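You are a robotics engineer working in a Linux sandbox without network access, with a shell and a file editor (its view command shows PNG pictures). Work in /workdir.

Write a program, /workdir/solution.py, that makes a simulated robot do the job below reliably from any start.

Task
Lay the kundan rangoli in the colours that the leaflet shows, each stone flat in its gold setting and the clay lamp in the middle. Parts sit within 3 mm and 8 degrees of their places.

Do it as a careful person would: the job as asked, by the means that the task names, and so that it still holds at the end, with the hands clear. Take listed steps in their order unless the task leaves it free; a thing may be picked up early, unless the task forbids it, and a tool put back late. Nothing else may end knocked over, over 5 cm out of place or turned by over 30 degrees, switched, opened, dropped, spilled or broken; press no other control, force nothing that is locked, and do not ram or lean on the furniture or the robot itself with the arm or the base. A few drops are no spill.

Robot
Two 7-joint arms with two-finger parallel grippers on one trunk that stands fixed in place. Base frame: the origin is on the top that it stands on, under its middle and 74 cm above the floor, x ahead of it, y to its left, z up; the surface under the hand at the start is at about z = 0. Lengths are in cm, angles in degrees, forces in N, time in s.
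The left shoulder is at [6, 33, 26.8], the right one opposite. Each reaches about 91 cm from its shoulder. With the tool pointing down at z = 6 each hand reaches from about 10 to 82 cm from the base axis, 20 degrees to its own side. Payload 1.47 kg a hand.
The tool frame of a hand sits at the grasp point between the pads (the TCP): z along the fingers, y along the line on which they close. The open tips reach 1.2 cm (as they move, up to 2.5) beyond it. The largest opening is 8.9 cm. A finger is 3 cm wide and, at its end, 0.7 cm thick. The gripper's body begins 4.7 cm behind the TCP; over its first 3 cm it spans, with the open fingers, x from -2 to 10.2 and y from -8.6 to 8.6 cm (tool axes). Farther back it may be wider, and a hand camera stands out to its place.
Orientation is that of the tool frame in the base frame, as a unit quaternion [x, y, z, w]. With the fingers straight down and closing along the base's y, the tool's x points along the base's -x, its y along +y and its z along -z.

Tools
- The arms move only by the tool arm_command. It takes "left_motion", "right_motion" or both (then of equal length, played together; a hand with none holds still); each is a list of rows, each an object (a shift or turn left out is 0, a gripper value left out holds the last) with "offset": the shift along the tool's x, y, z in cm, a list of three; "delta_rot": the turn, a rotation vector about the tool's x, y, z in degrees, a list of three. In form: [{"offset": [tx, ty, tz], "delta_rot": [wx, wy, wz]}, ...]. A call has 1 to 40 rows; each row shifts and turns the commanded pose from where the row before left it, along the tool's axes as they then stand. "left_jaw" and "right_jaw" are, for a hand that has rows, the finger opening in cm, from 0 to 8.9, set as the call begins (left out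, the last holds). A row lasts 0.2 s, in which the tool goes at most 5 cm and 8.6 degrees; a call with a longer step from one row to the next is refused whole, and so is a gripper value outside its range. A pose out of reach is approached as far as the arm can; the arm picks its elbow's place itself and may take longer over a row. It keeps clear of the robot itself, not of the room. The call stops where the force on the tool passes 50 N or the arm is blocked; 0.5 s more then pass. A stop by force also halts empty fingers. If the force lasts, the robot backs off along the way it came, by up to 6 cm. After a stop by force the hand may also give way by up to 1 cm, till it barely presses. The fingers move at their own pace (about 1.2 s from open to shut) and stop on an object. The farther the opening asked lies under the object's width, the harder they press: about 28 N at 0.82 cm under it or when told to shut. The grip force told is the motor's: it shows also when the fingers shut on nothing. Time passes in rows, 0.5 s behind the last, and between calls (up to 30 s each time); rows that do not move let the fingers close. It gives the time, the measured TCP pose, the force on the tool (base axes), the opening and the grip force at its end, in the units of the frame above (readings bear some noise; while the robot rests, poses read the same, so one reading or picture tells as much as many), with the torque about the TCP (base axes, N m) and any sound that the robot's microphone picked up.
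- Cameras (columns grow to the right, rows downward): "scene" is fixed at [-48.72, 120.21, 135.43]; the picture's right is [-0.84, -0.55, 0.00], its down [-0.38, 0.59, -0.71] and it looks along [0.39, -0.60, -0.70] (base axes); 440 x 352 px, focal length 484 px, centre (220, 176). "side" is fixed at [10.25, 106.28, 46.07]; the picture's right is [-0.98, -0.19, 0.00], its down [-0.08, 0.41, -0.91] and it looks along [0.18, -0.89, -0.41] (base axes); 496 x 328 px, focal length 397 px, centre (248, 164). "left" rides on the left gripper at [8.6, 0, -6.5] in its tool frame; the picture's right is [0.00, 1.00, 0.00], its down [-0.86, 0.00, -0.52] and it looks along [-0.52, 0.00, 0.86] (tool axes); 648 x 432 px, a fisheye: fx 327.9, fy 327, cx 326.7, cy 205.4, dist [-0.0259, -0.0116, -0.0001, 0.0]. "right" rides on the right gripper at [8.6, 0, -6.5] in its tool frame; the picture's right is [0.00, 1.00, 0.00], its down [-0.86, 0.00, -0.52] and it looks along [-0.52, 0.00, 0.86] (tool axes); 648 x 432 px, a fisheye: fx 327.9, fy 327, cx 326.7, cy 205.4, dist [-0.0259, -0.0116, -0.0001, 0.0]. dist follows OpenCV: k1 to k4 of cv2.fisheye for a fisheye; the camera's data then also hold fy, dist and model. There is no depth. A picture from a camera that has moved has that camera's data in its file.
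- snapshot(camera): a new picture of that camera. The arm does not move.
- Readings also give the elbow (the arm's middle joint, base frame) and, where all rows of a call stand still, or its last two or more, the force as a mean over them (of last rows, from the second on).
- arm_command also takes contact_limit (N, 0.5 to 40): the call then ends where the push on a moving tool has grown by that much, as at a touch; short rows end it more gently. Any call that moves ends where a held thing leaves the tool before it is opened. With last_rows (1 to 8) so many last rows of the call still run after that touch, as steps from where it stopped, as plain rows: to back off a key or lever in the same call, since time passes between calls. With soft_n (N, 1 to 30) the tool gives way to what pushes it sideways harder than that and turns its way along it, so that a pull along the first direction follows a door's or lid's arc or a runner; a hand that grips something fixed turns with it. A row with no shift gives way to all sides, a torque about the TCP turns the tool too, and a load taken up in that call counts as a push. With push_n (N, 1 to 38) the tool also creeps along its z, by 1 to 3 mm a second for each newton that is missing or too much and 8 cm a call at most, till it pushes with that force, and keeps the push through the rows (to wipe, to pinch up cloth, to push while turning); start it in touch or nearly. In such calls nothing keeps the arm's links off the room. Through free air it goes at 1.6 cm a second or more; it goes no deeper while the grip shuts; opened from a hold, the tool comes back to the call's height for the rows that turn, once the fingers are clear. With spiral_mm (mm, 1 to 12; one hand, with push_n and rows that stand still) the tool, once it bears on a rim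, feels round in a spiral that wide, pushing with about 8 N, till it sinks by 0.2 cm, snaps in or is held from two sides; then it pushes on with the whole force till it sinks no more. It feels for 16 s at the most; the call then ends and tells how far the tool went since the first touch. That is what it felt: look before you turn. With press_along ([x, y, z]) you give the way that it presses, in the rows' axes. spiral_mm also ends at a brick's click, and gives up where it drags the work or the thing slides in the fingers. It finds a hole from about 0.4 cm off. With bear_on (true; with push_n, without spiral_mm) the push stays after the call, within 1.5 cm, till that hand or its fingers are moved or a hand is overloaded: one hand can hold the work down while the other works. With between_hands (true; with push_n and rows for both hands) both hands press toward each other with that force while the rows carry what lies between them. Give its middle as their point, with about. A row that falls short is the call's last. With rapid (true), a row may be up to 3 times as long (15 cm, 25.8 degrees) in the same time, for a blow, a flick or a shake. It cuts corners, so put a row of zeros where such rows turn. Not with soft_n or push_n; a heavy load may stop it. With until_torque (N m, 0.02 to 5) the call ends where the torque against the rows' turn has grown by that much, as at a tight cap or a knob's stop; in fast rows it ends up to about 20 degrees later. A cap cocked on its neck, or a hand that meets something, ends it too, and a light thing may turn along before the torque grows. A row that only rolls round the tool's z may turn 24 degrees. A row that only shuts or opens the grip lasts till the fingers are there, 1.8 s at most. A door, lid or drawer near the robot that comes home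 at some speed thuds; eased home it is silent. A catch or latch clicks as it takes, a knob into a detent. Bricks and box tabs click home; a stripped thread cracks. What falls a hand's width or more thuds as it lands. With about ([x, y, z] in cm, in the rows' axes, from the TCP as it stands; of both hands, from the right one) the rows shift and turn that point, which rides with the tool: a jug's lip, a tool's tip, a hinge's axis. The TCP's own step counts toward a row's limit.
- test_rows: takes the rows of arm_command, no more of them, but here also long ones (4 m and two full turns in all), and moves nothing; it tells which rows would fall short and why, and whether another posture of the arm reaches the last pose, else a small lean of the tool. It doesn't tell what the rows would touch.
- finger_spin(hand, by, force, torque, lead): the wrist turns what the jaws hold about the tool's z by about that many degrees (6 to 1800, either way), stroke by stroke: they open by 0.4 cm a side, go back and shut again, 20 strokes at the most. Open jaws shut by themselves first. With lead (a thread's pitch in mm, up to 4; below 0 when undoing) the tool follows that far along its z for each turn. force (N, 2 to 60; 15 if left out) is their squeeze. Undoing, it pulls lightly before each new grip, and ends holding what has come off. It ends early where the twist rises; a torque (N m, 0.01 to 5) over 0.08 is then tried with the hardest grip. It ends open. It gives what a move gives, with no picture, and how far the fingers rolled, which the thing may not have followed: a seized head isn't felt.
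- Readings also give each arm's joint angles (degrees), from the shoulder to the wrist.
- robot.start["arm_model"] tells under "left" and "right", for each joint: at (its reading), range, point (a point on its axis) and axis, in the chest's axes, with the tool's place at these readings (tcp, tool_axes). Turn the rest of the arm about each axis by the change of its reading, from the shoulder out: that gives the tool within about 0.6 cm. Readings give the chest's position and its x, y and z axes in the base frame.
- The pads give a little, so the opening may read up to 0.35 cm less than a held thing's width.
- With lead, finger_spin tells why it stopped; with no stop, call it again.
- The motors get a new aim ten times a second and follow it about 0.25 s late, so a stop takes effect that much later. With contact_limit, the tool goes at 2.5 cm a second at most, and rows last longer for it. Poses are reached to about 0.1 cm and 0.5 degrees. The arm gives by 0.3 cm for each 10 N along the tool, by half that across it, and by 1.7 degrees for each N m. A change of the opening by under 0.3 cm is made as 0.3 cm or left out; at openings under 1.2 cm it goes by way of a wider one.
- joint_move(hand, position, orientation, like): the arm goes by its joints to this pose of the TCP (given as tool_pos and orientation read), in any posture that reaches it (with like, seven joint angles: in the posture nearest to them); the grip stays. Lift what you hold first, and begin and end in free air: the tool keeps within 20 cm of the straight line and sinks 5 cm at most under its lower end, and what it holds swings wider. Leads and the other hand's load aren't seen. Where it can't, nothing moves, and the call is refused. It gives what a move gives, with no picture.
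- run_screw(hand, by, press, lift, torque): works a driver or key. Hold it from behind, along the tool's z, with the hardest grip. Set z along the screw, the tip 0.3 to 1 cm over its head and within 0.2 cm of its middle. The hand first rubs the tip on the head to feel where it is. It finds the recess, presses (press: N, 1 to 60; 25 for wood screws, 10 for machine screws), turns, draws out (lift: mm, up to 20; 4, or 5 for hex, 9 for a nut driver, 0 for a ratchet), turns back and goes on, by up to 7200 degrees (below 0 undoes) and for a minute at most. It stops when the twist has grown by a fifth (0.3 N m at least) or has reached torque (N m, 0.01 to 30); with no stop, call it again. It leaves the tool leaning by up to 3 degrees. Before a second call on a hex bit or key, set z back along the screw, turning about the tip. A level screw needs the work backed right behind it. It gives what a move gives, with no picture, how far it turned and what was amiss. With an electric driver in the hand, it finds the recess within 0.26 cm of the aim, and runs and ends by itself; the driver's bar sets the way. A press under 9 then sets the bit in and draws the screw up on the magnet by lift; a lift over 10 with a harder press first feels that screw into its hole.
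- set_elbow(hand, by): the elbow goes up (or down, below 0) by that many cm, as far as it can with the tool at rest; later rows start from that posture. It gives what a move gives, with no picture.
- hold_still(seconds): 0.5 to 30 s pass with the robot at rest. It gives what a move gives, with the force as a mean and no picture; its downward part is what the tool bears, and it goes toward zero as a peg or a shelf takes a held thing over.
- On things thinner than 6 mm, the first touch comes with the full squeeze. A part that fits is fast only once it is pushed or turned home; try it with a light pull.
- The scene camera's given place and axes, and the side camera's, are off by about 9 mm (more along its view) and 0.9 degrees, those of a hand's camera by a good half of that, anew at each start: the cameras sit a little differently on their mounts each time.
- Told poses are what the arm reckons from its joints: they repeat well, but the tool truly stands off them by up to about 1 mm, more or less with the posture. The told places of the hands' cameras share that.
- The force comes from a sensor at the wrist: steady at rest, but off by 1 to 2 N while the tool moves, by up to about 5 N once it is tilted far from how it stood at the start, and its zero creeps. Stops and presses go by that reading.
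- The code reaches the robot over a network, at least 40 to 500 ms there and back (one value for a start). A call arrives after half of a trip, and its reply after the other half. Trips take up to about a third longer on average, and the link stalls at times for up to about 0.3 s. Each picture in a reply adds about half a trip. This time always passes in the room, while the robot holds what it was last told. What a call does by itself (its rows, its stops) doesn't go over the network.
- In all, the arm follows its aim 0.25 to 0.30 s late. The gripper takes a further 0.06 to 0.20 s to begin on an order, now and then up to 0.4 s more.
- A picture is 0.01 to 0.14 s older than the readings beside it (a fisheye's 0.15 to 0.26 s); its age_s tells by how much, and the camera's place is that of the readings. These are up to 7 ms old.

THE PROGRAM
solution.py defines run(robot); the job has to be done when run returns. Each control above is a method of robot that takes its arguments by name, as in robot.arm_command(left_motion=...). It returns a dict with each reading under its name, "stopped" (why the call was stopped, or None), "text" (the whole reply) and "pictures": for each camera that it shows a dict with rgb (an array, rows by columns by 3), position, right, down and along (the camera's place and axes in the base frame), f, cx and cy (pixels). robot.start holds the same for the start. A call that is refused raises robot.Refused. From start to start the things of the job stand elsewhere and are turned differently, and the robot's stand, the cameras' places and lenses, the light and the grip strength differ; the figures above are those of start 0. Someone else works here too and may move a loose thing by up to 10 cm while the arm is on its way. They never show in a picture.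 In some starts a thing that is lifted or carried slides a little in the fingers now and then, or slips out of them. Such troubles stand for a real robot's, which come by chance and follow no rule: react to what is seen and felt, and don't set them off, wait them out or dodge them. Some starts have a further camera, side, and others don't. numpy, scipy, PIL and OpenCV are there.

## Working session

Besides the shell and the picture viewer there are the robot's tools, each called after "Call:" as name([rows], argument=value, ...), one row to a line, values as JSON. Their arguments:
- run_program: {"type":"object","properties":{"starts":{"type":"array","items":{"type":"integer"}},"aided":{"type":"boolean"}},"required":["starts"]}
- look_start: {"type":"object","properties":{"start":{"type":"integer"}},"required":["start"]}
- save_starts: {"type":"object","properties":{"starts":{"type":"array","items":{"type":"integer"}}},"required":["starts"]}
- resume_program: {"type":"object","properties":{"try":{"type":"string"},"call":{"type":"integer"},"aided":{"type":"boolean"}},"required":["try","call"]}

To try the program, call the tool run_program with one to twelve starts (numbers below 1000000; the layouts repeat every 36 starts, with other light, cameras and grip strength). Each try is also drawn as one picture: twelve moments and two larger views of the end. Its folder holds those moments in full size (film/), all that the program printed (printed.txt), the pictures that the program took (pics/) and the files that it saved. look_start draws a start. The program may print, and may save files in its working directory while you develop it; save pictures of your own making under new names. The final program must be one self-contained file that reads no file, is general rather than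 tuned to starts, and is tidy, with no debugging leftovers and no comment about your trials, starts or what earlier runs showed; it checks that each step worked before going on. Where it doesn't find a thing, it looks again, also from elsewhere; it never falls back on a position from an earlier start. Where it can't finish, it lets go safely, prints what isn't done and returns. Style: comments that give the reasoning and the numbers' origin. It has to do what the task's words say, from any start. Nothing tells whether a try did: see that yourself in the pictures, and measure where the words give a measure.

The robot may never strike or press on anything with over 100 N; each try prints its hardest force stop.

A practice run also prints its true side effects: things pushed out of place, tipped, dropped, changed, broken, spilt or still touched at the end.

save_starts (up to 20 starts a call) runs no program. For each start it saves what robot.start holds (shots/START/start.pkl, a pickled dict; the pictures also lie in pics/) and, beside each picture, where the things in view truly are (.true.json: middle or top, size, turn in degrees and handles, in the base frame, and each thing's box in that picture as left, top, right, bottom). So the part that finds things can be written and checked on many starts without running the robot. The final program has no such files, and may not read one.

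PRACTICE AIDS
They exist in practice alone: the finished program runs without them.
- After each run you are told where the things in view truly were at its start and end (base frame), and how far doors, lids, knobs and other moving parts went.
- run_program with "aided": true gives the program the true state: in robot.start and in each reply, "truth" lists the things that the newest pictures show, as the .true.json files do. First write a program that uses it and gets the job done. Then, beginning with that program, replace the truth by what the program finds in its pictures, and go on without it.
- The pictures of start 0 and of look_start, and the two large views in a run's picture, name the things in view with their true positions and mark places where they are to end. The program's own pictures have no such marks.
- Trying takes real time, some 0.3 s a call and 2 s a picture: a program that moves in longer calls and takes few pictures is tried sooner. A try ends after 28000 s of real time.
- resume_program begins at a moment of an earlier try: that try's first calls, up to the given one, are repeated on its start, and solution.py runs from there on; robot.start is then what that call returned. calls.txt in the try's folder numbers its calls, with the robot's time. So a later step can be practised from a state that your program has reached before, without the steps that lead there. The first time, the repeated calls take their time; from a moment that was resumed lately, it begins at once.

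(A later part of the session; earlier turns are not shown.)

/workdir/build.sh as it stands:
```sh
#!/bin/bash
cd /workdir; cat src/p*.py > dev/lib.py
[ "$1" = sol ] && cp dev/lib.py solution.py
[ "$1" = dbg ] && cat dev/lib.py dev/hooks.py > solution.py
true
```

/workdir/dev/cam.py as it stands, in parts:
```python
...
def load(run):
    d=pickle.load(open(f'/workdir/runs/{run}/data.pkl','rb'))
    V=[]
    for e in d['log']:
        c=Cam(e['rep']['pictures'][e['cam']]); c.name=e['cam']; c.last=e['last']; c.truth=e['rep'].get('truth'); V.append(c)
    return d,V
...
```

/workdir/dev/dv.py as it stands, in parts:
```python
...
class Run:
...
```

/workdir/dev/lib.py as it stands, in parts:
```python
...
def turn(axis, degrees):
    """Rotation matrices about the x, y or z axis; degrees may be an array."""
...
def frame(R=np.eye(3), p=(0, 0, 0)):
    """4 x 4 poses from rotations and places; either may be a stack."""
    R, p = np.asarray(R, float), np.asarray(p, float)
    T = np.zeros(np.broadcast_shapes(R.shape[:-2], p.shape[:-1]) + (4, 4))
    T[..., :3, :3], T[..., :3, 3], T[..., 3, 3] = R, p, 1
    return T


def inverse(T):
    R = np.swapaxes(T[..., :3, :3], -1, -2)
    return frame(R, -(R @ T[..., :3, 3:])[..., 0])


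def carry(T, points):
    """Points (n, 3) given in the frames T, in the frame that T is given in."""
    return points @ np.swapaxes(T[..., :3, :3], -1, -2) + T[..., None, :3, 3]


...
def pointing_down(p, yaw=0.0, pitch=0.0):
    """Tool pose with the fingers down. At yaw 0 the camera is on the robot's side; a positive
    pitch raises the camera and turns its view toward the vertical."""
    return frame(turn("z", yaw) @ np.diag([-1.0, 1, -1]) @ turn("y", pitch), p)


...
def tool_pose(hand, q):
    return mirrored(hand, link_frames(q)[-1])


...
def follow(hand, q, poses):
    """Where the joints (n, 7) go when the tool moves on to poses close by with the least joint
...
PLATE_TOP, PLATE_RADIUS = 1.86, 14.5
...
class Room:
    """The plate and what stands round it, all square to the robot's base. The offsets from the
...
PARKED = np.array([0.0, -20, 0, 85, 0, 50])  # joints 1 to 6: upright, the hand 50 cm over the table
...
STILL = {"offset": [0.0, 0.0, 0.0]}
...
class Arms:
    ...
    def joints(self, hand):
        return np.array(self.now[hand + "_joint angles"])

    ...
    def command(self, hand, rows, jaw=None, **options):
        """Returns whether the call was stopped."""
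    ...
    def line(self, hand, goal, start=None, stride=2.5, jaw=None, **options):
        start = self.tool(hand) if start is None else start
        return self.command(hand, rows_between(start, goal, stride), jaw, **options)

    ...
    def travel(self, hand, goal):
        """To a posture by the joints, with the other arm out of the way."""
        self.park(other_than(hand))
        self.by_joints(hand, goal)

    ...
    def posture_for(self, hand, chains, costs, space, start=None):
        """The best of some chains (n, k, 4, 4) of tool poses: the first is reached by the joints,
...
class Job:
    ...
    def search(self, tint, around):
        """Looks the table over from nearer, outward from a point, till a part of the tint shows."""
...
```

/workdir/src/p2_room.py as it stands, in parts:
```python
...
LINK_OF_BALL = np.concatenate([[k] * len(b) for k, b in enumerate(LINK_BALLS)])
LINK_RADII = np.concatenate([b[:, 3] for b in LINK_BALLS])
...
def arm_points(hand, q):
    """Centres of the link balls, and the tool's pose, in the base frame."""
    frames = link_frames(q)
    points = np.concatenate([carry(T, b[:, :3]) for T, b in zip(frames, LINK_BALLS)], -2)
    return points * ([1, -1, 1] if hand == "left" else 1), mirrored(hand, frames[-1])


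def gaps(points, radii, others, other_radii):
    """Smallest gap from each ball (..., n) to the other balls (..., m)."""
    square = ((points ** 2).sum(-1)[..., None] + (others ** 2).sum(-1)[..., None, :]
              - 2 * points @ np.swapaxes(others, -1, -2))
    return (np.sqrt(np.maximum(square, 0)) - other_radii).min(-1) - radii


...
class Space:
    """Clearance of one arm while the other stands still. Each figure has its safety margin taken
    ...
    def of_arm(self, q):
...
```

```bash
cd /workdir && grep -n "SETBACK\|handle\|grasp \|REFUSED" runs/016_start29/log.txt | head -50 | cut -c1-200; sed -n '/handle green drop \[14/,$p' runs/016_start29/log.txt | head -24 | cut -c1-260
```

```text
26:[  44   84] == handle clay lamp [ 18.28 -29.45   1.15] setbacks 0 seen 4 True
28:[  49   94]   grasp right ASIDE tool [ 18.68 -28.35   4.25] tilt 25 open 6.3 cost 24 q [ 25. -33.  -4. 167.  -2.  70.  14.] cpu 8.5
37:[  59  130] == handle clay lamp [ 37.99 -24.99   2.46] setbacks 0 seen 5 True
39:[  63  135]   grasp right straight tool [ 38.01 -24.98   4.45] tilt 0 open 6.3 cost 0 q [  6. -14.   8. 156.   3.  38. 102.] cpu 4.0
64:[  83  169] == handle red drop [ 28.02 -26.9    1.9 ] setbacks 0 seen 11 True
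66:[  88  178]   grasp right straight tool [ 27.61 -25.9    4.14] tilt 8 open 4.4 cost 25 q [ 15. -31.   6. 167.   1.  52. -18.] cpu 0.3
82:[ 101  204] == handle red drop [ 40.55 -50.32   1.  ] setbacks 0 seen 4 True
84:[ 105  210]   grasp right straight tool [ 40.6  -50.5    3.04] tilt 0 open 4.4 cost 13 q [ -3.  -4. -23. 144.  -2.  39.  62.] cpu 0.2
93:[ 114  230]   !! SETBACK the red drop has moved in the fingers (fit 0.63)
98:[ 119  246] == handle red drop [39.71 35.52  1.9 ] setbacks 0 seen 5 True
102:[ 125  254]   grasp left straight tool [39.72 33.5   3.94] tilt 0 open 4.4 cost 13 q [ -2. -13.   1. 154.   0.  39. -90.] cpu 0.2
118:[ 138  281] == handle green drop [14.89  9.49  1.  ] setbacks 0 seen 9 True
120:[ 142  287]   grasp left straight tool [15.18  9.48  3.01] tilt 0 open 4.4 cost 13 q [ 62. -33.   8. 170.   6.  43.  38.] cpu 0.2
142:[ 159  320] == handle green drop [15.03 38.75  1.  ] setbacks 0 seen 5 True
144:[ 166  331]   grasp left ASIDE tool [15.7  38.62  3.07] tilt 32 open 4.4 cost 62 q [-19. -28.   4. 166.  -5.  74. -10.] cpu 1.2
147:[ 170  340]   !! SETBACK the fingers did not get down to the green drop (fit 0.64)
149:[ 171  342] == handle green drop [42.42 45.12  1.  ] setbacks 0 seen 9 True
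151:[ 172  342]   !! SETBACK no free way for the arm (fit 0.64)
153:[ 173  345] == handle green drop [14.94 38.61  1.  ] setbacks 1 seen 8 True
155:[ 174  346]   !! SETBACK no free way for the arm (fit 0.64)
157:[ 175  348] == handle red drop [32.28 18.97  1.9 ] setbacks 1 seen 11 True
159:[ 176  349]   !! SETBACK no free way for the arm (fit 0.64)
161:[ 177  352] == handle green drop [42.42 45.12  1.  ] setbacks 1 seen 9 True
163:[ 178  352]   !! SETBACK no free way for the arm (fit 0.64)
165:[ 179  355] == handle green drop [14.94 38.61  1.  ] setbacks 2 seen 8 True
167:[ 180  356]   !! SETBACK no free way for the arm (fit 0.64)
169:[ 181  358] == handle red drop [32.28 18.97  1.9 ] setbacks 2 seen 11 True
171:[ 182  359]   !! SETBACK no free way for the arm (fit 0.64)
173:[ 183  361] == handle green drop [42.42 45.12  1.  ] setbacks 2 seen 9 True
175:[ 184  362]   !! SETBACK no free way for the arm (fit 0.64)
177:[ 185  364] == handle green drop [14.94 38.61  1.  ] setbacks 3 seen 8 True
179:[ 186  365]   !! SETBACK no free way for the arm (fit 0.64)
181:[ 187  367] == handle red drop [32.28 18.97  1.9 ] setbacks 3 seen 11 True
183:[ 188  368]   !! SETBACK no free way for the arm (fit 0.64)
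185:[ 189  370] == handle green drop [42.42 45.12  1.  ] setbacks 3 seen 9 True
187:[ 190  371]   !! SETBACK no free way for the arm (fit 0.64)
189:[ 191  373] == handle green drop [14.94 38.61  1.  ] setbacks 4 seen 8 True
191:[ 192  374]   !! SETBACK no free way for the arm (fit 0.64)
193:[ 193  376] == handle red drop [32.28 18.97  1.9 ] setbacks 4 seen 11 True
195:[ 194  377]   !! SETBACK no free way for the arm (fit 0.64)
197:[ 195  379] == handle green drop [42.42 45.12  1.  ] setbacks 4 seen 9 True
199:[ 196  380]   !! SETBACK no free way for the arm (fit 0.64)
201:[ 197  382] == handle green drop [14.94 38.61  1.  ] setbacks 5 seen 8 True
203:[ 198  383]   !! SETBACK no free way for the arm (fit 0.64)
205:[ 199  385] == handle red drop [32.28 18.97  1.9 ] setbacks 5 seen 11 True
207:[ 200  386]   !! SETBACK no free way for the arm (fit 0.64)
209:[ 201  388] == handle green drop [42.42 45.12  1.  ] setbacks 5 seen 9 True
211:[ 202  389]   !! SETBACK no free way for the arm (fit 0.64)
213:[ 203  392] == handle green drop [14.94 38.61  1.  ] setbacks 6 seen 8 True
215:[ 204  392]   !! SETBACK no free way for the arm (fit 0.64)
[ 138  281] == handle green drop [14.89  9.49  1.  ] setbacks 0 seen 9 True
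[ 142  287]   lying green [140, 142] [14.6   9.76  0.99] tilt 0.1 yaw 153.8 face 0 score 0.75 props 0 cpu 0.7 
[ 142  287]   grasp left straight tool [15.18  9.48  3.01] tilt 0 open 4.4 cost 13 q [ 62. -33.   8. 170.   6.  43.  38.] cpu 0.2
[ 144  290]   refit 144 [14.59  9.74  1.01] tilt 0.1 yaw 154.2 score 0.75 
[ 145  295]     arm_command left at [15.18  9.5   2.97] w 4.33 F [0.5, 0.1, 0.2]   
[ 146  295]   refit 146 [14.58  9.73  1.01] tilt 0.2 yaw 154.2 score 0.68 
[ 147  300]     arm_command left at [15.2   9.44 10.36] w 3.28 F [-0.1, -0.1, -0.2]   
[ 149  302]   held 149 d [0.03 0.03 0.  ] pitch -0.6 score 0.76 
[ 149  302]   plate 149 [ 0.04 -0.04  0.05]
[ 150  305]     arm_command left at [29.02 -6.18  5.72] w 3.28 F [0.0, -0.1, -0.5]   
[ 151  305]   held 151 d [0.06 0.03 0.  ] pitch 0.3 score 0.67 
[ 151  305]   plate 151 [ 0.02 -0.05  0.06]
[ 152  309]     arm_command left at [29.03 -6.23  5.04] w 3.28 F [-0.2, 0.0, 0.1] STOP:in row 12 (left hand): the force on the tool changed by as muc  
[ 153  309]   touch 153 height 0.18 xy [0.01 0.03] turn [-0.   -0.01 -0.23]
[ 153  309]   held 153 d [-0.02  0.02  0.  ] pitch -0.9 score 0.73 
[ 154  312]     arm_command left at [29.07 -6.15  5.1 ] w 3.28 F [-0.4, 0.2, 0.1] STOP:in row 11 (left hand): the force on the tool changed by as muc  
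[ 155  312]   touch 155 height 0.25 xy [0.06 0.03] turn [ 0.01 -0.01  0.24]
[ 155  312]   held 155 d [-0.01  0.02  0.  ] pitch -1.0 score 0.74 
[ 156  316]     arm_command left at [28.97 -6.17  4.78] w 3.28 F [0.2, 0.0, 0.2] STOP:in row 15 (left hand): the force on the tool changed by as muc  
[ 157  316]   touch 157 height -0.03 xy [-0.04 -0.02] turn [-0.02  0.   -0.28]
[ 157  316]   held 157 d [-0.03  0.02  0.  ] pitch -0.8 score 0.82 
[ 158  320]     arm_command left at [29.02 -6.17  9.9 ] w 4.33 F [0.2, 0.2, -0.1]   
[ 159  320]   plate 159 [ 0.05 -0.06  0.04]
[ 159  320]   seated 159 green drop 210 off [ 0.01  0.04 -0.  ] turn 0.1 score 0.85 
```

```bash
cd /workdir && sed -n 142,153p runs/016_start29/log.txt | cut -c1-260; ls runs/016_start29/ | head -20; sed -n '168,173p' runs/016_start29/calls.txt | cut -c1-300; grep -n "test_rows" -r dev/*.py | head
```

```text
[ 159  320] == handle green drop [15.03 38.75  1.  ] setbacks 0 seen 5 True
[ 166  331]   lying green [163, 166] [14.94 38.59  1.01] tilt 0.0 yaw 2.6 face 0 score 0.80 props 0 cpu 0.7 
[ 166  331]   grasp left ASIDE tool [15.7  38.62  3.07] tilt 32 open 4.4 cost 62 q [-19. -28.   4. 166.  -5.  74. -10.] cpu 1.2
[ 168  337]   refit 168 [14.94 38.61  1.  ] tilt 0.0 yaw 2.8 score 0.64 
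[ 169  340]     arm_command left at [16.3  38.59  6.78] w 4.33 F [0.3, 0.9, 0.9]  ['left hand out of reach, approached as far as the arm can: row 11 (row 11: the arm would me'] 
[ 170  340]   !! SETBACK the fingers did not get down to the green drop (fit 0.64)
[ 171  342]     arm_command left at [16.26 38.59  7.14] w 4.33 F [0.2, 0.8, 0.8]  ['left hand out of reach, approached as far as the arm can: row 2 (row 2: the arm would meet'] 
[ 171  342] == handle green drop [42.42 45.12  1.  ] setbacks 0 seen 9 True
[ 172  342]     arm_command left at [16.27 38.59  7.13] w 4.33 F [0.2, 0.6, 0.7]  ['left hand out of reach, approached as far as the arm can: row 1 (row 1: the arm would meet'] 
[ 172  342]   !! SETBACK no free way for the arm (fit 0.64)
[ 173  345]     arm_command left at [16.27 38.59  7.13] w 4.33 F [0.2, 0.9, 0.7]  ['left hand out of reach, approached as far as the arm can: row 1 (row 1: the arm would meet'] 
[ 173  345] == handle green drop [14.94 38.61  1.  ] setbacks 1 seen 8 True
calls.txt
film
film.png
log.pkl
log.txt
pics
printed.txt
solution.py
168 337.3 s snapshot
169 340.4 s arm_command
170 340.6 s snapshot
171 341.6 s arm_command
172 342.5 s arm_command
173 345.0 s arm_command
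dev/e1.py:15:                     gaps(*hand, *links(0, 1)) - 2.5, gaps(*hand, *links(2, 4)) - 1.2]''','''                     # Much nearer to itself than this, the arm refuses to go (by test_rows).
dev/lib.py:392:                     # Much nearer to itself than this, the arm refuses to go (by test_rows).
```

```bash
cd /workdir && ls dev tmp | head -150; python3 -c "
import pickle
d=pickle.load(open('tmp/selfc.pkl','rb'))
print(type(d), len(d)); print(d[0] if isinstance(d,list) else list(d)[:5])"
```

```text
dev:
c1.py
c2.py
c3.py
calib.py
cam.py
caps.py
dv.py
e1.py
e2.py
e3.py
ed.py
h1.py
h2.py
h3.py
h4.py
h5.py
hooks.py
j1.py
j2.py
j3.py
j4.py
j5.py
kin.py
l1.py
lib.py
m1.py
m10.py
m11.py
m2.py
m3.py
m4.py
m5.py
m6.py
m7.py
m8.py
m9.py
ov.py
ov2.py
plan_all.py
plates.py
probe2.py
probe_common.py
s1.py
s2.py
s3.py
s4.py
s5.py
t1.py
t2.py
t3.py
t4.py
t5.py
t6.py
t7.py
v1.py
why.py

tmp:
a.png
b.png
ba.pkl
c.png
layouts.pkl
p004.npy
p_005_start0.npy
pa1.txt
pa2.txt
plates.pkl
rim_0.0_0.npy
rim_0.0_30.npy
rim_0.2_0.npy
rim_0.2_30.npy
rim_0.35_0.npy
rim_0.35_30.npy
rim_0.5_0.npy
rim_0.5_30.npy
selfc.pkl
src_ctx3
<class 'list'> 146
("the arm would meet the robot's body", (array([ -10.07454098,  -10.85893539,  -24.07779514,  171.52286179,
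       -134.93112754,  -11.64352084,  -95.80241698]), array([[-9.13922729e-01,  3.07073669e-01,  2.65426086e-01,
         2.61453650e+01],
       [ 2.95397225e-01,  9.51684164e-01, -8.38911879e-02,
         3.36547285e+01],
       [-2.78362578e-01,  1.73606597e-03, -9.60474498e-01,
         3.02000000e+00],
       [ 0.00000000e+00,  0.00000000e+00,  0.00000000e+00,
         1.00000000e+00]])), (array([ -11.06954696,  -11.58080463,  -23.74565764,  172.16033989,
       -136.01154777,  -11.69871064,  -95.36687515]), array([[-9.13922729e-01,  3.07073669e-01,  2.65426086e-01,
         2.57080475e+01],
       [ 2.95397225e-01,  9.51684164e-01, -8.38911879e-02,
         3.36420928e+01],
       [-2.78362578e-01,  1.73606597e-03, -9.60474498e-01,
         3.02000000e+00],
       [ 0.00000000e+00,  0.00000000e+00,  0.00000000e+00,
         1.00000000e+00]])))
```

```bash
cd /workdir && grep -l "test_rows" runs/*/solution.py | head; for f in runs/01[2-5]*/printed.txt; do echo $f; head -c 700 $f; done; grep -h "test_rows" -A6 $(grep -l "robot.test_rows" runs/*/solution.py | tail -1) | tail -40
```

```text
runs/004_start0/solution.py
runs/009_start7/solution.py
runs/012_start29/solution.py
runs/013_start29/solution.py
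runs/014_start29/solution.py
runs/015_start29/solution.py
runs/016_start0/solution.py
runs/016_start24/solution.py
runs/016_start29/solution.py
runs/016_start7/solution.py
runs/012_start29/printed.txt
left hand would fall short: row 9, 10, 11, 12, 13, 14, 15, 16, 17, 18, 19, 20, 21, 22, 23, 24, 25, 26, 27, 28, 29, 30, 31, 32, 33, 34, 35, 36, 37, 38 (row 9: the arm would meet the robot's body; short by 0.4 cm and 0.0 degrees; no clear posture reaches the last pose from here)
left hand would fall short: row 5, 6, 7, 8, 9, 10, 11, 12, 13, 14, 15, 16, 17, 18, 19, 20, 21, 22, 23, 24, 25, 26, 27, 28, 29, 30, 31, 32, 33, 34, 35, 36, 37, 38 (row 5: the arm would meet the robot's body; short by 0.6 cm and 2.0 degrees; no clear posture reaches the last pose from here)
runs/013_start29/printed.txt
88 -40 2.2 free
88 -40 3.2 free
88 -24 2.2 free
88 -24 3.2 free
88 32 2.2 free
88 32 3.2 free
88 48 2.2 free
88 48 3.2 free
10 -40 2.2 free
10 -40 3.2 free
10 -24 2.2 free
10 -24 3.2 free
10 32 2.2 free
10 32 3.2 free
10 48 2.2 free
10 48 3.2 free
-80 -40 2.2 free
-80 -40 3.2 free
-80 -24 2.2 free
-80 -24 3.2 free
-80 32 2.2 free
-80 32 3.2 free
-80 48 2.2 free
-80 48 3.2 free
runs/014_start29/printed.txt
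88 -40 2.8 37 every row is in reach
88 -24 2.8 37 every row is in reach
88 32 2.8 37 every row is in reach
88 48 2.8 37 every row is in reach
10 -40 2.8 37 every row is in reach
10 -24 2.8 37 every row is in reach
10 32 2.8 37 every row is in reach
10 48 2.8 37 every row is in reach
runs/015_start29/printed.txt
88 -40 2.8 robot's body r 8.1 [-52. -13. -41. 172. -10.  59.   8.] gap -0.6 4.3 [-1. -2.  2.] free -3.4
88 -24 2.8 robot's body r 8.1 [-80. -38. -15. 185. -12.  57.   7.] gap -1.1 1.8 [-4.  0. -7.] free -3.9
88 32 2.8 robot's body r 11.4 [ -37.  -24.  -60.  171.  -25.   59. -161.] gap 0.6 1.6 [ 9.  0. -8.] free -2.2
88 48 2.8 robot's body r 8.5 [  -3.  -33.  -98.  163.  -32.   72. -151.] gap -0.3 1.7 [1. 2. 2.] free -3.1
10 -40 2.8 robot's body r 9.7 [ 24.  -9. -36. 169.  -6.  59.   5.] gap 1.0 5.6 [-1. -2.  2.] free -1.8
10 -24 2.8 robot's body r 9.3 [ -0. -33. -15. 183. -11.  54.   7.] gap 0.1 3.0 [-4.  0. -7.] free -2.7
10 32 2.8 robot's body r 12.2 [  40.  -21.  -58.  170.  -21.   57. -1                     # Much nearer to itself than this, the arm refuses to go (by test_rows).
                     gaps(*links(5, 6), *links(0, 2)) - 2.2, gaps(*links(4, 4), *links(0, 1)) - 0.5,
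                     gaps(*hand, *links(0, 1)) - 2.8, gaps(*hand, *links(2, 4)) - 1.2]
        return np.minimum(np.concatenate(distances, -1).min(-1), self.of_hand(tools))

    def passable(self, a, b, floor):
        q = np.linspace(a, b, int((np.abs(b - a) * JOINT_LEVERS).sum() / 170) + 3)  # steps of 3 cm
--
            text = robot.test_rows(left_motion=rows)['text']
            m = re.search(r'\(row (\d+): ([^;]*)', text)
            if not m: print(a, pitch, z, len(rows), text[:200]); continue
            P = T.copy(); qq = q.copy()
            for r in rows[:int(m.group(1)) - 1]:
                P = P @ twist(r['offset'] + r['delta_rot']); qq, _ = follow('left', qq, P)
            pts, tool = arm_points('left', qq); hb = np.vstack([hand_balls(3.6), BACK_OF_HAND]); H = carry(tool, hb[:, :3]), hb[:, 3]
```

```bash
cd /workdir && ./build.sh && cat > dev/k1.py <<'E'
from dv import *
R=Run('016_start29')
mv=[e for e in R.log if e[0]=='move' and e[1]<=168][-1]
q=mv[5]; print(mv[1:])
for n in (168,170,171):
    if n not in R.views: continue
    tool=R.views[n][3]
    T0=tool_pose('left',q)
    for s in np.linspace(0,1,8)[1:]:
        T=tool.copy(); T[:3,3]=T0[:3,3]+(tool[:3,3]-T0[:3,3])*s
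        q,_=follow('left',q,T)
    sp=Space(R.room,'left',np.append(PARKED,0),4.4)
    pts,t=arm_points('left',q)
    H=carry(t,sp.hull[:,:3]),sp.hull[:,3]
    def links(a,b):
        p=(LINK_OF_BALL>=a)&(LINK_OF_BALL<=b); return pts[p],LINK_RADII[p]
    g=gaps(*H,*links(0,1)); k=g.argmin()
    print(n,tool[:3,3],q.round(),'free',sp.of_arm(q),'hand-01',g.min(),sp.hull[k],H[0][k],'hand-24',gaps(*H,*links(2,4)).min(),'56-02',gaps(*links(5,6),*links(0,2)).min(),'4-01',gaps(*links(4,4),*links(0,1)).min())
    print(tool)
E
cd dev && python3 k1.py; cat ../runs/015_start29/printed.txt | cut -c1-140 | head -20
```

```text
(167, 'left', array([-45. , -34.1,   3.1, 161.8,  -7.1,  61.2, 141.4]), array([-18.52, -27.95,   4.3 , 165.55,  -4.86,  73.72, -10.  ]), array([-17.9, -27.9,   3.7, 165.6,  -5.1,  73.7,  -9.7]))
168 [18.38 38.76 10.14] [-18. -28.   4. 165.  -5.  74. -10.] free 3.30737218062134 hand-01 6.10737218062134 [-4.2  0.  -7.   3. ] [18.54 38.77 18.3 ] hand-24 11.196379837341595 56-02 8.899059680596611 4-01 13.884017544724264
[[ 0.85  0.04 -0.53 18.38]
 [ 0.04 -1.   -0.02 38.76]
 [-0.53  0.   -0.85 10.14]
 [ 0.    0.    0.    1.  ]]
170 [16.31 38.6   6.82] [-19. -26.   3. 171.  -6.  66.  -9.] free 1.3756199533616975 hand-01 4.175619953361697 [-4.2  0.  -7.   3. ] [16.47 38.6  14.98] hand-24 11.074217039391325 56-02 7.131318336680771 4-01 12.025389782225679
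[[ 0.85  0.05 -0.53 16.31]
 [ 0.04 -1.   -0.02 38.6 ]
 [-0.53 -0.   -0.85  6.82]
 [ 0.    0.    0.    1.  ]]
88 -40 2.8 robot's body r 8.1 [-52. -13. -41. 172. -10.  59.   8.] gap -0.6 4.3 [-1. -2.  2.] free -3.4
88 -24 2.8 robot's body r 8.1 [-80. -38. -15. 185. -12.  57.   7.] gap -1.1 1.8 [-4.  0. -7.] free -3.9
88 32 2.8 robot's body r 11.4 [ -37.  -24.  -60.  171.  -25.   59. -161.] gap 0.6 1.6 [ 9.  0. -8.] free -2.2
88 48 2.8 robot's body r 8.5 [  -3.  -33.  -98.  163.  -32.   72. -151.] gap -0.3 1.7 [1. 2. 2.] free -3.1
10 -40 2.8 robot's body r 9.7 [ 24.  -9. -36. 169.  -6.  59.   5.] gap 1.0 5.6 [-1. -2.  2.] free -1.8
10 -24 2.8 robot's body r 9.3 [ -0. -33. -15. 183. -11.  54.   7.] gap 0.1 3.0 [-4.  0. -7.] free -2.7
10 32 2.8 robot's body r 12.2 [  40.  -21.  -58.  170.  -21.   57. -163.] gap 1.4 2.3 [ 9.  0. -8.] free -1.4
10 48 2.8 robot's body r 9.7 [  79.  -33. -100.  160.  -32.   73. -151.] gap 0.9 2.9 [1. 2. 2.] free -1.9
-80 -40 2.8 robot's body r 8.5 [ 67. -10.  15. 171.   3.  59.  -2.] gap -0.2 4.6 [-1.  2.  2.] free -3.0
-80 -24 2.8 robot's body r 8.5 [ 76. -36.   7. 184.   5.  55.  -3.] gap -0.7 2.2 [-4.  0. -7.] free -3.5
-80 32 2.8 robot's body r 11.0 [ 125.  -23.  -54.  172.  -22.   58. -163.] gap 0.2 1.2 [ 9.  0. -8.] free -2.6
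-80 48 2.8 robot's body r 8.5 [ -6. -28.  97. 163.  28.  70. 155.] gap -0.3 1.8 [ 1. -2.  2.] free -3.1
```

```bash
cd /workdir && sed -n '/^def run(robot):/,$p' runs/015_start29/solution.py | sed -n '/^def run/,$p' | tail -42; cat runs/015_start29/calls.txt | tail -3
```

```text
def run(robot):
    job = Job(robot)
    for stage in (job.work, job.finish):
        try:
            stage()
        except Setback as setback:
            print("Not done:", setback)
    for setting in job.unfilled():
        print(f"Not done: the {setting.tint} {setting.shape.name} at {setting.direction} degrees")

def run(robot):
    import pickle, re
    arms = Arms(robot); out = []
    arms.room = Room(frame(p=[34.5, -3, PLATE_TOP]))
    arms.line("left", pointing_down([28, arms.tool("left")[1, 3], 34], 0, 15))
    col = np.array([6, 33.0, 0]); first = True
    for a in (88, 10, -80):
      for pitch in (-40, -24, 32, 48):
        d = turn('z', a)[:, 0]
        T = pointing_down(col + 19 * d + [0, 0, 12.5], a + (180 if pitch < 0 else 0), pitch)
        space = arms.space('left', 3.6)
        G = T.copy(); G[:3, 3] = col + 13 * d + [0, 0, 3]
        best = arms.posture_for('left', np.array([[T, G]]), np.zeros(1), space)
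        if not best: print(a, pitch, 'none'); continue
        try:
            arms.travel('left', best[2])
            if first: arms.command('left', [STILL] * 6, 3.6); first = False
        except Setback as s:
            print(s); continue
        T = arms.tool('left'); q = arms.joints('left')
        for z in (2.8,):
            A = G.copy(); A[2, 3] = z; B = shifted(A, -d * 9)
            rows = rows_between(T, A, 2.0); n0 = len(rows); rows += rows_between(A, B, 0.42)
            text = robot.test_rows(left_motion=rows)['text']
            m = re.search(r'\(row (\d+): ([^;]*)', text)
            if not m: print(a, pitch, z, len(rows), text[:200]); continue
            P = T.copy(); qq = q.copy()
            for r in rows[:int(m.group(1)) - 1]:
                P = P @ twist(r['offset'] + r['delta_rot']); qq, _ = follow('left', qq, P)
            pts, tool = arm_points('left', qq); hb = np.vstack([hand_balls(3.6), BACK_OF_HAND]); H = carry(tool, hb[:, :3]), hb[:, 3]
            g = [gaps(*H, pts[LINK_OF_BALL == j], LINK_RADII[LINK_OF_BALL == j]) for j in (0, 1)]
            print(a, pitch, z, m.group(2)[-12:], 'r %.1f' % np.linalg.norm((P[:3, 3] - col)[:2]), qq.round(), 'gap %.1f %.1f' % (g[0].min(), g[1].min()), hb[g[0].argmin(), :3].round(), 'free %.1f' % space.of_arm(qq))
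26 38.7 s test_rows
27 45.9 s joint_move
28 45.9 s test_rows
```

```bash
cd /workdir && ./build.sh && cp solution.py tmp/solution_keep.py && cat dev/lib.py > solution.py && cat >> solution.py <<'E'

def run(robot):
    import pickle, re
    arms = Arms(robot); out = []
    arms.room = Room(frame(p=[34.5, -3, PLATE_TOP]))
    arms.line("left", pointing_down([28, arms.tool("left")[1, 3], 34], 0, 15))
    col = np.array([6, 33.0, 0]); t0 = time.time()
    def row(A, B):
        D = inverse(A) @ B
        return {"offset": D[:3, 3].tolist(), "delta_rot": Rotation.from_matrix(D[:3, :3]).as_rotvec(degrees=True).tolist()}
    for a, opening in [(x, 4.4) for x in (-110, -90, -60, -45, -30, -15, 0, 15, 30, 45, 60, 90, 120)] + [(30, 2.0), (30, 8.9), (0, 8.9)]:
      for inboard in (0, 1):
        d = turn('z', a)[:, 0]
        T = pointing_down(col + 20 * d + [0, 0, 14], a + (0 if inboard else 180), 32 if inboard else -16)
        space = arms.space('left', opening)
        G = T.copy(); G[:3, 3] = col + 15 * d + [0, 0, 4]
        best = arms.posture_for('left', np.array([[T, G]]), np.zeros(1), space)
        if not best: print(a, inboard, 'none'); continue
        try:
            arms.travel('left', best[2])
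            if abs(arms.opening('left') - opening) > 0.3: arms.command('left', [STILL] * 8, opening)
        except Setback as s:
            print(s); continue
        T = arms.tool('left'); q = arms.joints('left')
        if inboard: cases = [(p, y, 0, z) for p in (32, 56) for y in (0, 40, -40) for z in (3, 8)]
        else: cases = [(p, y, 0, z) for p in (-40, -28, -16) for y in (0, 35, -35) for z in (3, 7)] + [(-40, 0, 0, 12), (0, 90, 0, 3), (0, -90, 0, 3), (0, 90, 24, 3), (0, -90, -24, 3), (0, 90, -24, 3), (0, -90, 24, 3)]
        for pitch, y, roll, z in cases:
            A = pointing_down(col + 19.5 * d + [0, 0, z], a + y + (0 if inboard else 180), pitch) @ frame(turn('x', roll))
            step = (A[:3, :3].T @ (-d * 0.33)).tolist()
            rows = [row(T, A)] + [{"offset": step}] * 39
            try: text = robot.test_rows(left_motion=rows)['text']
            except robot.Refused as e: print(e); continue
            m = re.search(r'\(row (\d+): ([^;]*); short by ([\d.]+) cm', text)
            out.append(dict(a=a, opening=opening, inboard=inboard, pitch=pitch, y=y, roll=roll, z=z, T=T, q=q, A=A, text=text, m=m and m.groups()))
    pickle.dump(out, open('selfc2.pkl', 'wb')); print(len(out), time.time() - t0)
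E
```

```text
(no output)
```

Call:
run_program(starts=[29], aided=true)

```text
start 29: the program ran to its end; ended at 186 s after 591 calls; force stops 0; side effects: none; picture: runs/017_start29/film.png
truly, at the start (base frame, cm): drop stone middle [26.9, -26.5, 1.9], turned -142.0 degrees; drop stone middle [15.0, 38.6, 1.0], turned 3.0 degrees; drop stone middle [40.6, -49.9, 1.0], turned 92.0 degrees; drop stone middle [42.5, 46.4, 1.0], turned 89.0 degrees; drop stone middle [39.7, 34.1, 1.9], turned 91.0 degrees; drop stone middle [14.6, 9.7, 1.0], turned 155.0 degrees; diamond stone middle [25.2, -38.6, 1.9], turned -178.0 degrees; diamond stone middle [42.4, -38.3, 1.9], turned -62.0 degrees; diamond stone middle [49.4, -36.3, 1.9], turned 6.0 degrees; diamond stone middle [49.9, 36.1, 1.9], turned 95.0 degrees; diamond stone middle [47.3, 21.6, 1.9], turned -24.0 degrees; diamond stone middle [31.7, -33.5, 1.9], turned -55.0 degrees; octagon stone middle [45.1, -30.3, 1.9], turned 81.0 degrees; octagon stone middle [15.2, -44.3, 1.0], turned -148.0 degrees; octagon stone middle [25.1, 24.6, 1.9], turned 5.0 degrees; octagon stone middle [10.6, 21.6, 1.0], turned -92.0 degrees
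truly, at the end (base frame, cm): drop stone middle [26.9, -26.5, 1.9], turned -142.0 degrees; drop stone middle [15.0, 38.6, 1.0], turned 3.0 degrees; drop stone middle [40.6, -49.9, 1.0], turned 92.0 degrees; drop stone middle [42.5, 46.4, 1.0], turned 89.0 degrees; drop stone middle [39.7, 34.1, 1.9], turned 91.0 degrees; drop stone middle [14.6, 9.7, 1.0], turned 155.0 degrees; diamond stone middle [25.2, -38.6, 1.9], turned -178.0 degrees; diamond stone middle [42.4, -38.3, 1.9], turned -62.0 degrees; diamond stone middle [49.4, -36.3, 1.9], turned 6.0 degrees; diamond stone middle [49.9, 36.1, 1.9], turned 95.0 degrees; diamond stone middle [47.3, 21.6, 1.9], turned -24.0 degrees; diamond stone middle [31.7, -33.5, 1.9], turned -55.0 degrees; octagon stone middle [45.1, -30.3, 1.9], turned 81.0 degrees; octagon stone middle [25.1, 24.6, 1.9], turned 5.0 degrees; octagon stone middle [10.6, 21.6, 1.0], turned -92.0 degrees; octagon stone middle [45.0, 33.1, 1.9], turned -84.0 degrees
-110 0 none
-110 1 none
555 268.00191140174866
```

```bash
cd /workdir && cp tmp/solution_keep.py solution.py && cat > dev/k2.py <<'E'
from dv import *
D=pickle.load(open('../runs/017_start29/selfc2.pkl','rb'))
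col=np.array([6,33.,0])
import collections
tab=collections.defaultdict(dict)
for e in D:
    if not e['m']: s='  - '; e['r']=None
    else:
        k=int(e['m'][0]); e['r']=19.5-0.33*(k-1)+float(e['m'][2]); s='%4.1f'%e['r']+('' if 'body' in e['m'][1] else '*')
    tab[(e['inboard'],e['pitch'],e['y'],e['roll'],e['z'])][(e['a'],e['opening'])]=s
cols=list(dict.fromkeys((e['a'],e['opening']) for e in D))
print(' '*22,' '.join('%5d'%c[0] for c in cols))
for k,v in tab.items(): print('%-22s'%(k,),' '.join('%5s'%v.get(c,'') for c in cols))
print(collections.Counter(e['m'] and e['m'][1] for e in D))
pickle.dump(D,open('../tmp/selfc2.pkl','wb'))
E
cd dev; python3 k2.py
```

```text
                         -90   -60   -45   -30   -15     0    15    30    45    60    90   120    30    30     0
(0, -40, 0, 0, 3)       21.8   9.2   9.5   9.7   9.8   9.7   9.7   9.7   9.5   9.1   8.3   9.5   9.8   8.8   8.4
(0, -40, 0, 0, 7)        9.7  10.2  10.5  10.7  10.8  10.7  10.7  10.7  10.5  10.1   9.3  10.5  10.9   9.0   8.5
(0, -40, 35, 0, 3)      10.0  10.8  11.1  11.3  11.5  11.4  11.2  11.0  10.6  10.0   9.5  10.9  10.4  11.2  12.2
(0, -40, 35, 0, 7)      10.6  11.4  11.8  12.1  12.3  12.2  12.1  11.8  11.5  11.0  10.1  11.6  11.4  11.5  12.3
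(0, -40, -35, 0, 3)     25.8  10.1  10.7  11.0  11.3  11.4  11.4  11.4  11.1  10.7   9.9   9.9  10.6  12.2  12.2
(0, -40, -35, 0, 7)     23.2  11.1  11.5  11.8  12.2  12.2  12.2  12.1  11.8  11.4  10.5  11.0  11.4  12.4  12.3
(0, -28, 0, 0, 3)       20.1   9.1   9.4   9.6   9.8   9.6   9.6   9.6   9.4   9.0   8.2   9.4   9.7   8.7   8.3
(0, -28, 0, 0, 7)        9.4   9.9  10.2  10.4  10.6  10.4  10.4  10.4  10.2   9.9   9.1  10.3  10.7   9.0   8.5
(0, -28, 35, 0, 3)       9.8  10.5  10.9  11.1  11.3  11.2  11.0  10.8  10.3   9.8   9.3  10.8  10.2  11.0  11.8
(0, -28, 35, 0, 7)      10.5  11.3  11.7  12.0  12.1  12.1  11.9  11.8  11.3  10.9  10.1  11.4  11.2  11.5  12.3
(0, -28, -35, 0, 3)     25.3   9.9  10.4  10.8  11.1  11.2  11.2  11.2  10.9  10.4   9.7   9.6  10.4  12.0  11.8
(0, -28, -35, 0, 7)     22.7  10.9  11.4  11.8  12.0  12.1  12.1  12.0  11.8  11.2  10.4  10.8  11.2  12.4  12.3
(0, -16, 0, 0, 3)       10.2  10.2  10.2  10.2  10.9  10.9  10.9  10.9  10.9  10.2  10.2 10.2*  10.9  10.9  10.8
(0, -16, 0, 0, 7)        9.8   9.8  10.1  10.2  10.4  10.4  10.4  10.4  10.4  10.2   9.7  10.1  10.4  10.4  10.4
(0, -16, 35, 0, 3)      11.6  10.9  10.9  11.2  11.2  11.6  10.9  10.9  10.9  11.2  11.6  12.5  10.9  11.2  11.8
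(0, -16, 35, 0, 7)      10.2  11.0  11.3  11.6  11.8  11.8  11.5  11.3  10.9  10.4   9.9  11.8  10.9  11.2  12.1
(0, -16, -35, 0, 3)     22.4  10.9  10.9  10.9  11.2  11.2  11.2  11.2  10.9  10.9  10.9  10.9  10.9  11.9  11.8
(0, -16, -35, 0, 7)     10.3  10.4  10.9  11.3  11.7  11.8  11.7  11.7  11.4  10.9  10.1  10.2  10.9  12.2  12.1
(0, -40, 0, 0, 12)       9.1   9.0   9.2   9.4   9.6   9.6   9.5   9.7   9.7   9.4   9.0   8.9  10.0   7.6   7.5
(0, 0, 90, 0, 3)        17.8  17.8  17.8  17.8  17.8  17.8  17.8  17.8  17.8  17.8  17.8  17.8  17.8  17.8  17.5
(0, 0, -90, 0, 3)       17.8  17.9  17.8  18.0  17.8  17.8  17.8  17.8  17.8  17.9  17.8  17.8  17.8  17.8  17.8
(0, 0, 90, 24, 3)       11.1  11.3  11.8  12.1  12.2  12.2  12.1  12.1  11.8  11.5  11.0  11.7  11.8  13.7  14.0
(0, 0, -90, -24, 3)     11.1  11.3  11.8  12.1  12.2  12.2  12.1  12.1  11.8  11.5  11.0  11.7  11.9  13.6  14.0
(0, 0, 90, -24, 3)     24.0* 24.0* 24.0* 23.9* 24.0* 24.0* 24.0* 24.0* 24.0* 24.0* 24.0*  24.8 24.0* 24.0* 23.9*
(0, 0, -90, 24, 3)     23.9* 23.9* 23.9* 23.9* 23.9* 23.9* 23.9* 23.9* 23.9* 23.9* 23.9* 23.9* 23.9* 23.9* 23.9*
(1, 32, 0, 0, 3)        11.2  11.1  11.4  11.7  11.8  12.0  12.1  12.0  11.9  11.8  11.2  11.1  12.0  12.0  12.0
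(1, 32, 0, 0, 8)        11.5  11.4  11.4  11.4  11.4  11.4  11.4  11.4  11.4  11.4  11.4  11.4  11.4  11.4  11.4
(1, 32, 40, 0, 3)       10.7  10.4  10.9  11.1  11.3  11.3  11.2  11.3  11.3  11.2  10.7  10.7  11.3  11.3  12.2
(1, 32, 40, 0, 8)       10.9  11.1  11.6  11.8  12.1  12.1  12.0  11.8  11.3  11.0  10.2  11.3  11.1  11.8  12.5
(1, 32, -40, 0, 3)      24.2  10.6  10.9  11.1  11.3  11.3  11.3  11.2  10.9  10.6  10.0  10.6  11.2  12.2  12.2
(1, 32, -40, 0, 8)      21.5  10.9  11.3  11.7  12.0  12.1  12.0  11.9  11.6  11.2  10.3  10.8  11.1  12.5  12.5
(1, 56, 0, 0, 3)       25.6*   9.5  10.0  10.2  10.3  10.3  10.3  10.3  10.1   9.8   8.8  10.0  10.3   8.8   8.4
(1, 56, 0, 0, 8)       22.2*  10.2  10.6  10.8  10.9  10.8  10.9  10.8  10.6  10.3   9.4  10.7  11.0   8.8   8.3
(1, 56, 40, 0, 3)       10.0  10.9  11.4  11.8  11.9  12.1  11.8  11.8  11.3  10.9   9.8  11.1  10.9  11.8  12.6
(1, 56, 40, 0, 8)       10.4  11.4  11.8  12.2  12.4  12.4  12.3  12.1  11.8  11.3  10.4  11.5  11.5  11.8  12.5
(1, 56, -40, 0, 3)      26.3 20.9*  11.2  11.7  11.8  12.1  12.0  11.8  11.5  11.1  10.2  10.5  10.9  12.6  12.5
(1, 56, -40, 0, 8)      22.9 20.3*  11.8  12.1  12.3  12.4  12.3  12.2  11.8  11.5  10.6  11.2  11.3  12.6  12.5
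Counter({"the arm would meet the robot's body": 521, 'joint 2, 4 at its end (1 is at the shoulder)': 30, 'joint 1, 7 at its end (1 is at the shoulder)': 2, 'joint 1 at its end (1 is at the shoulder)': 2})
```

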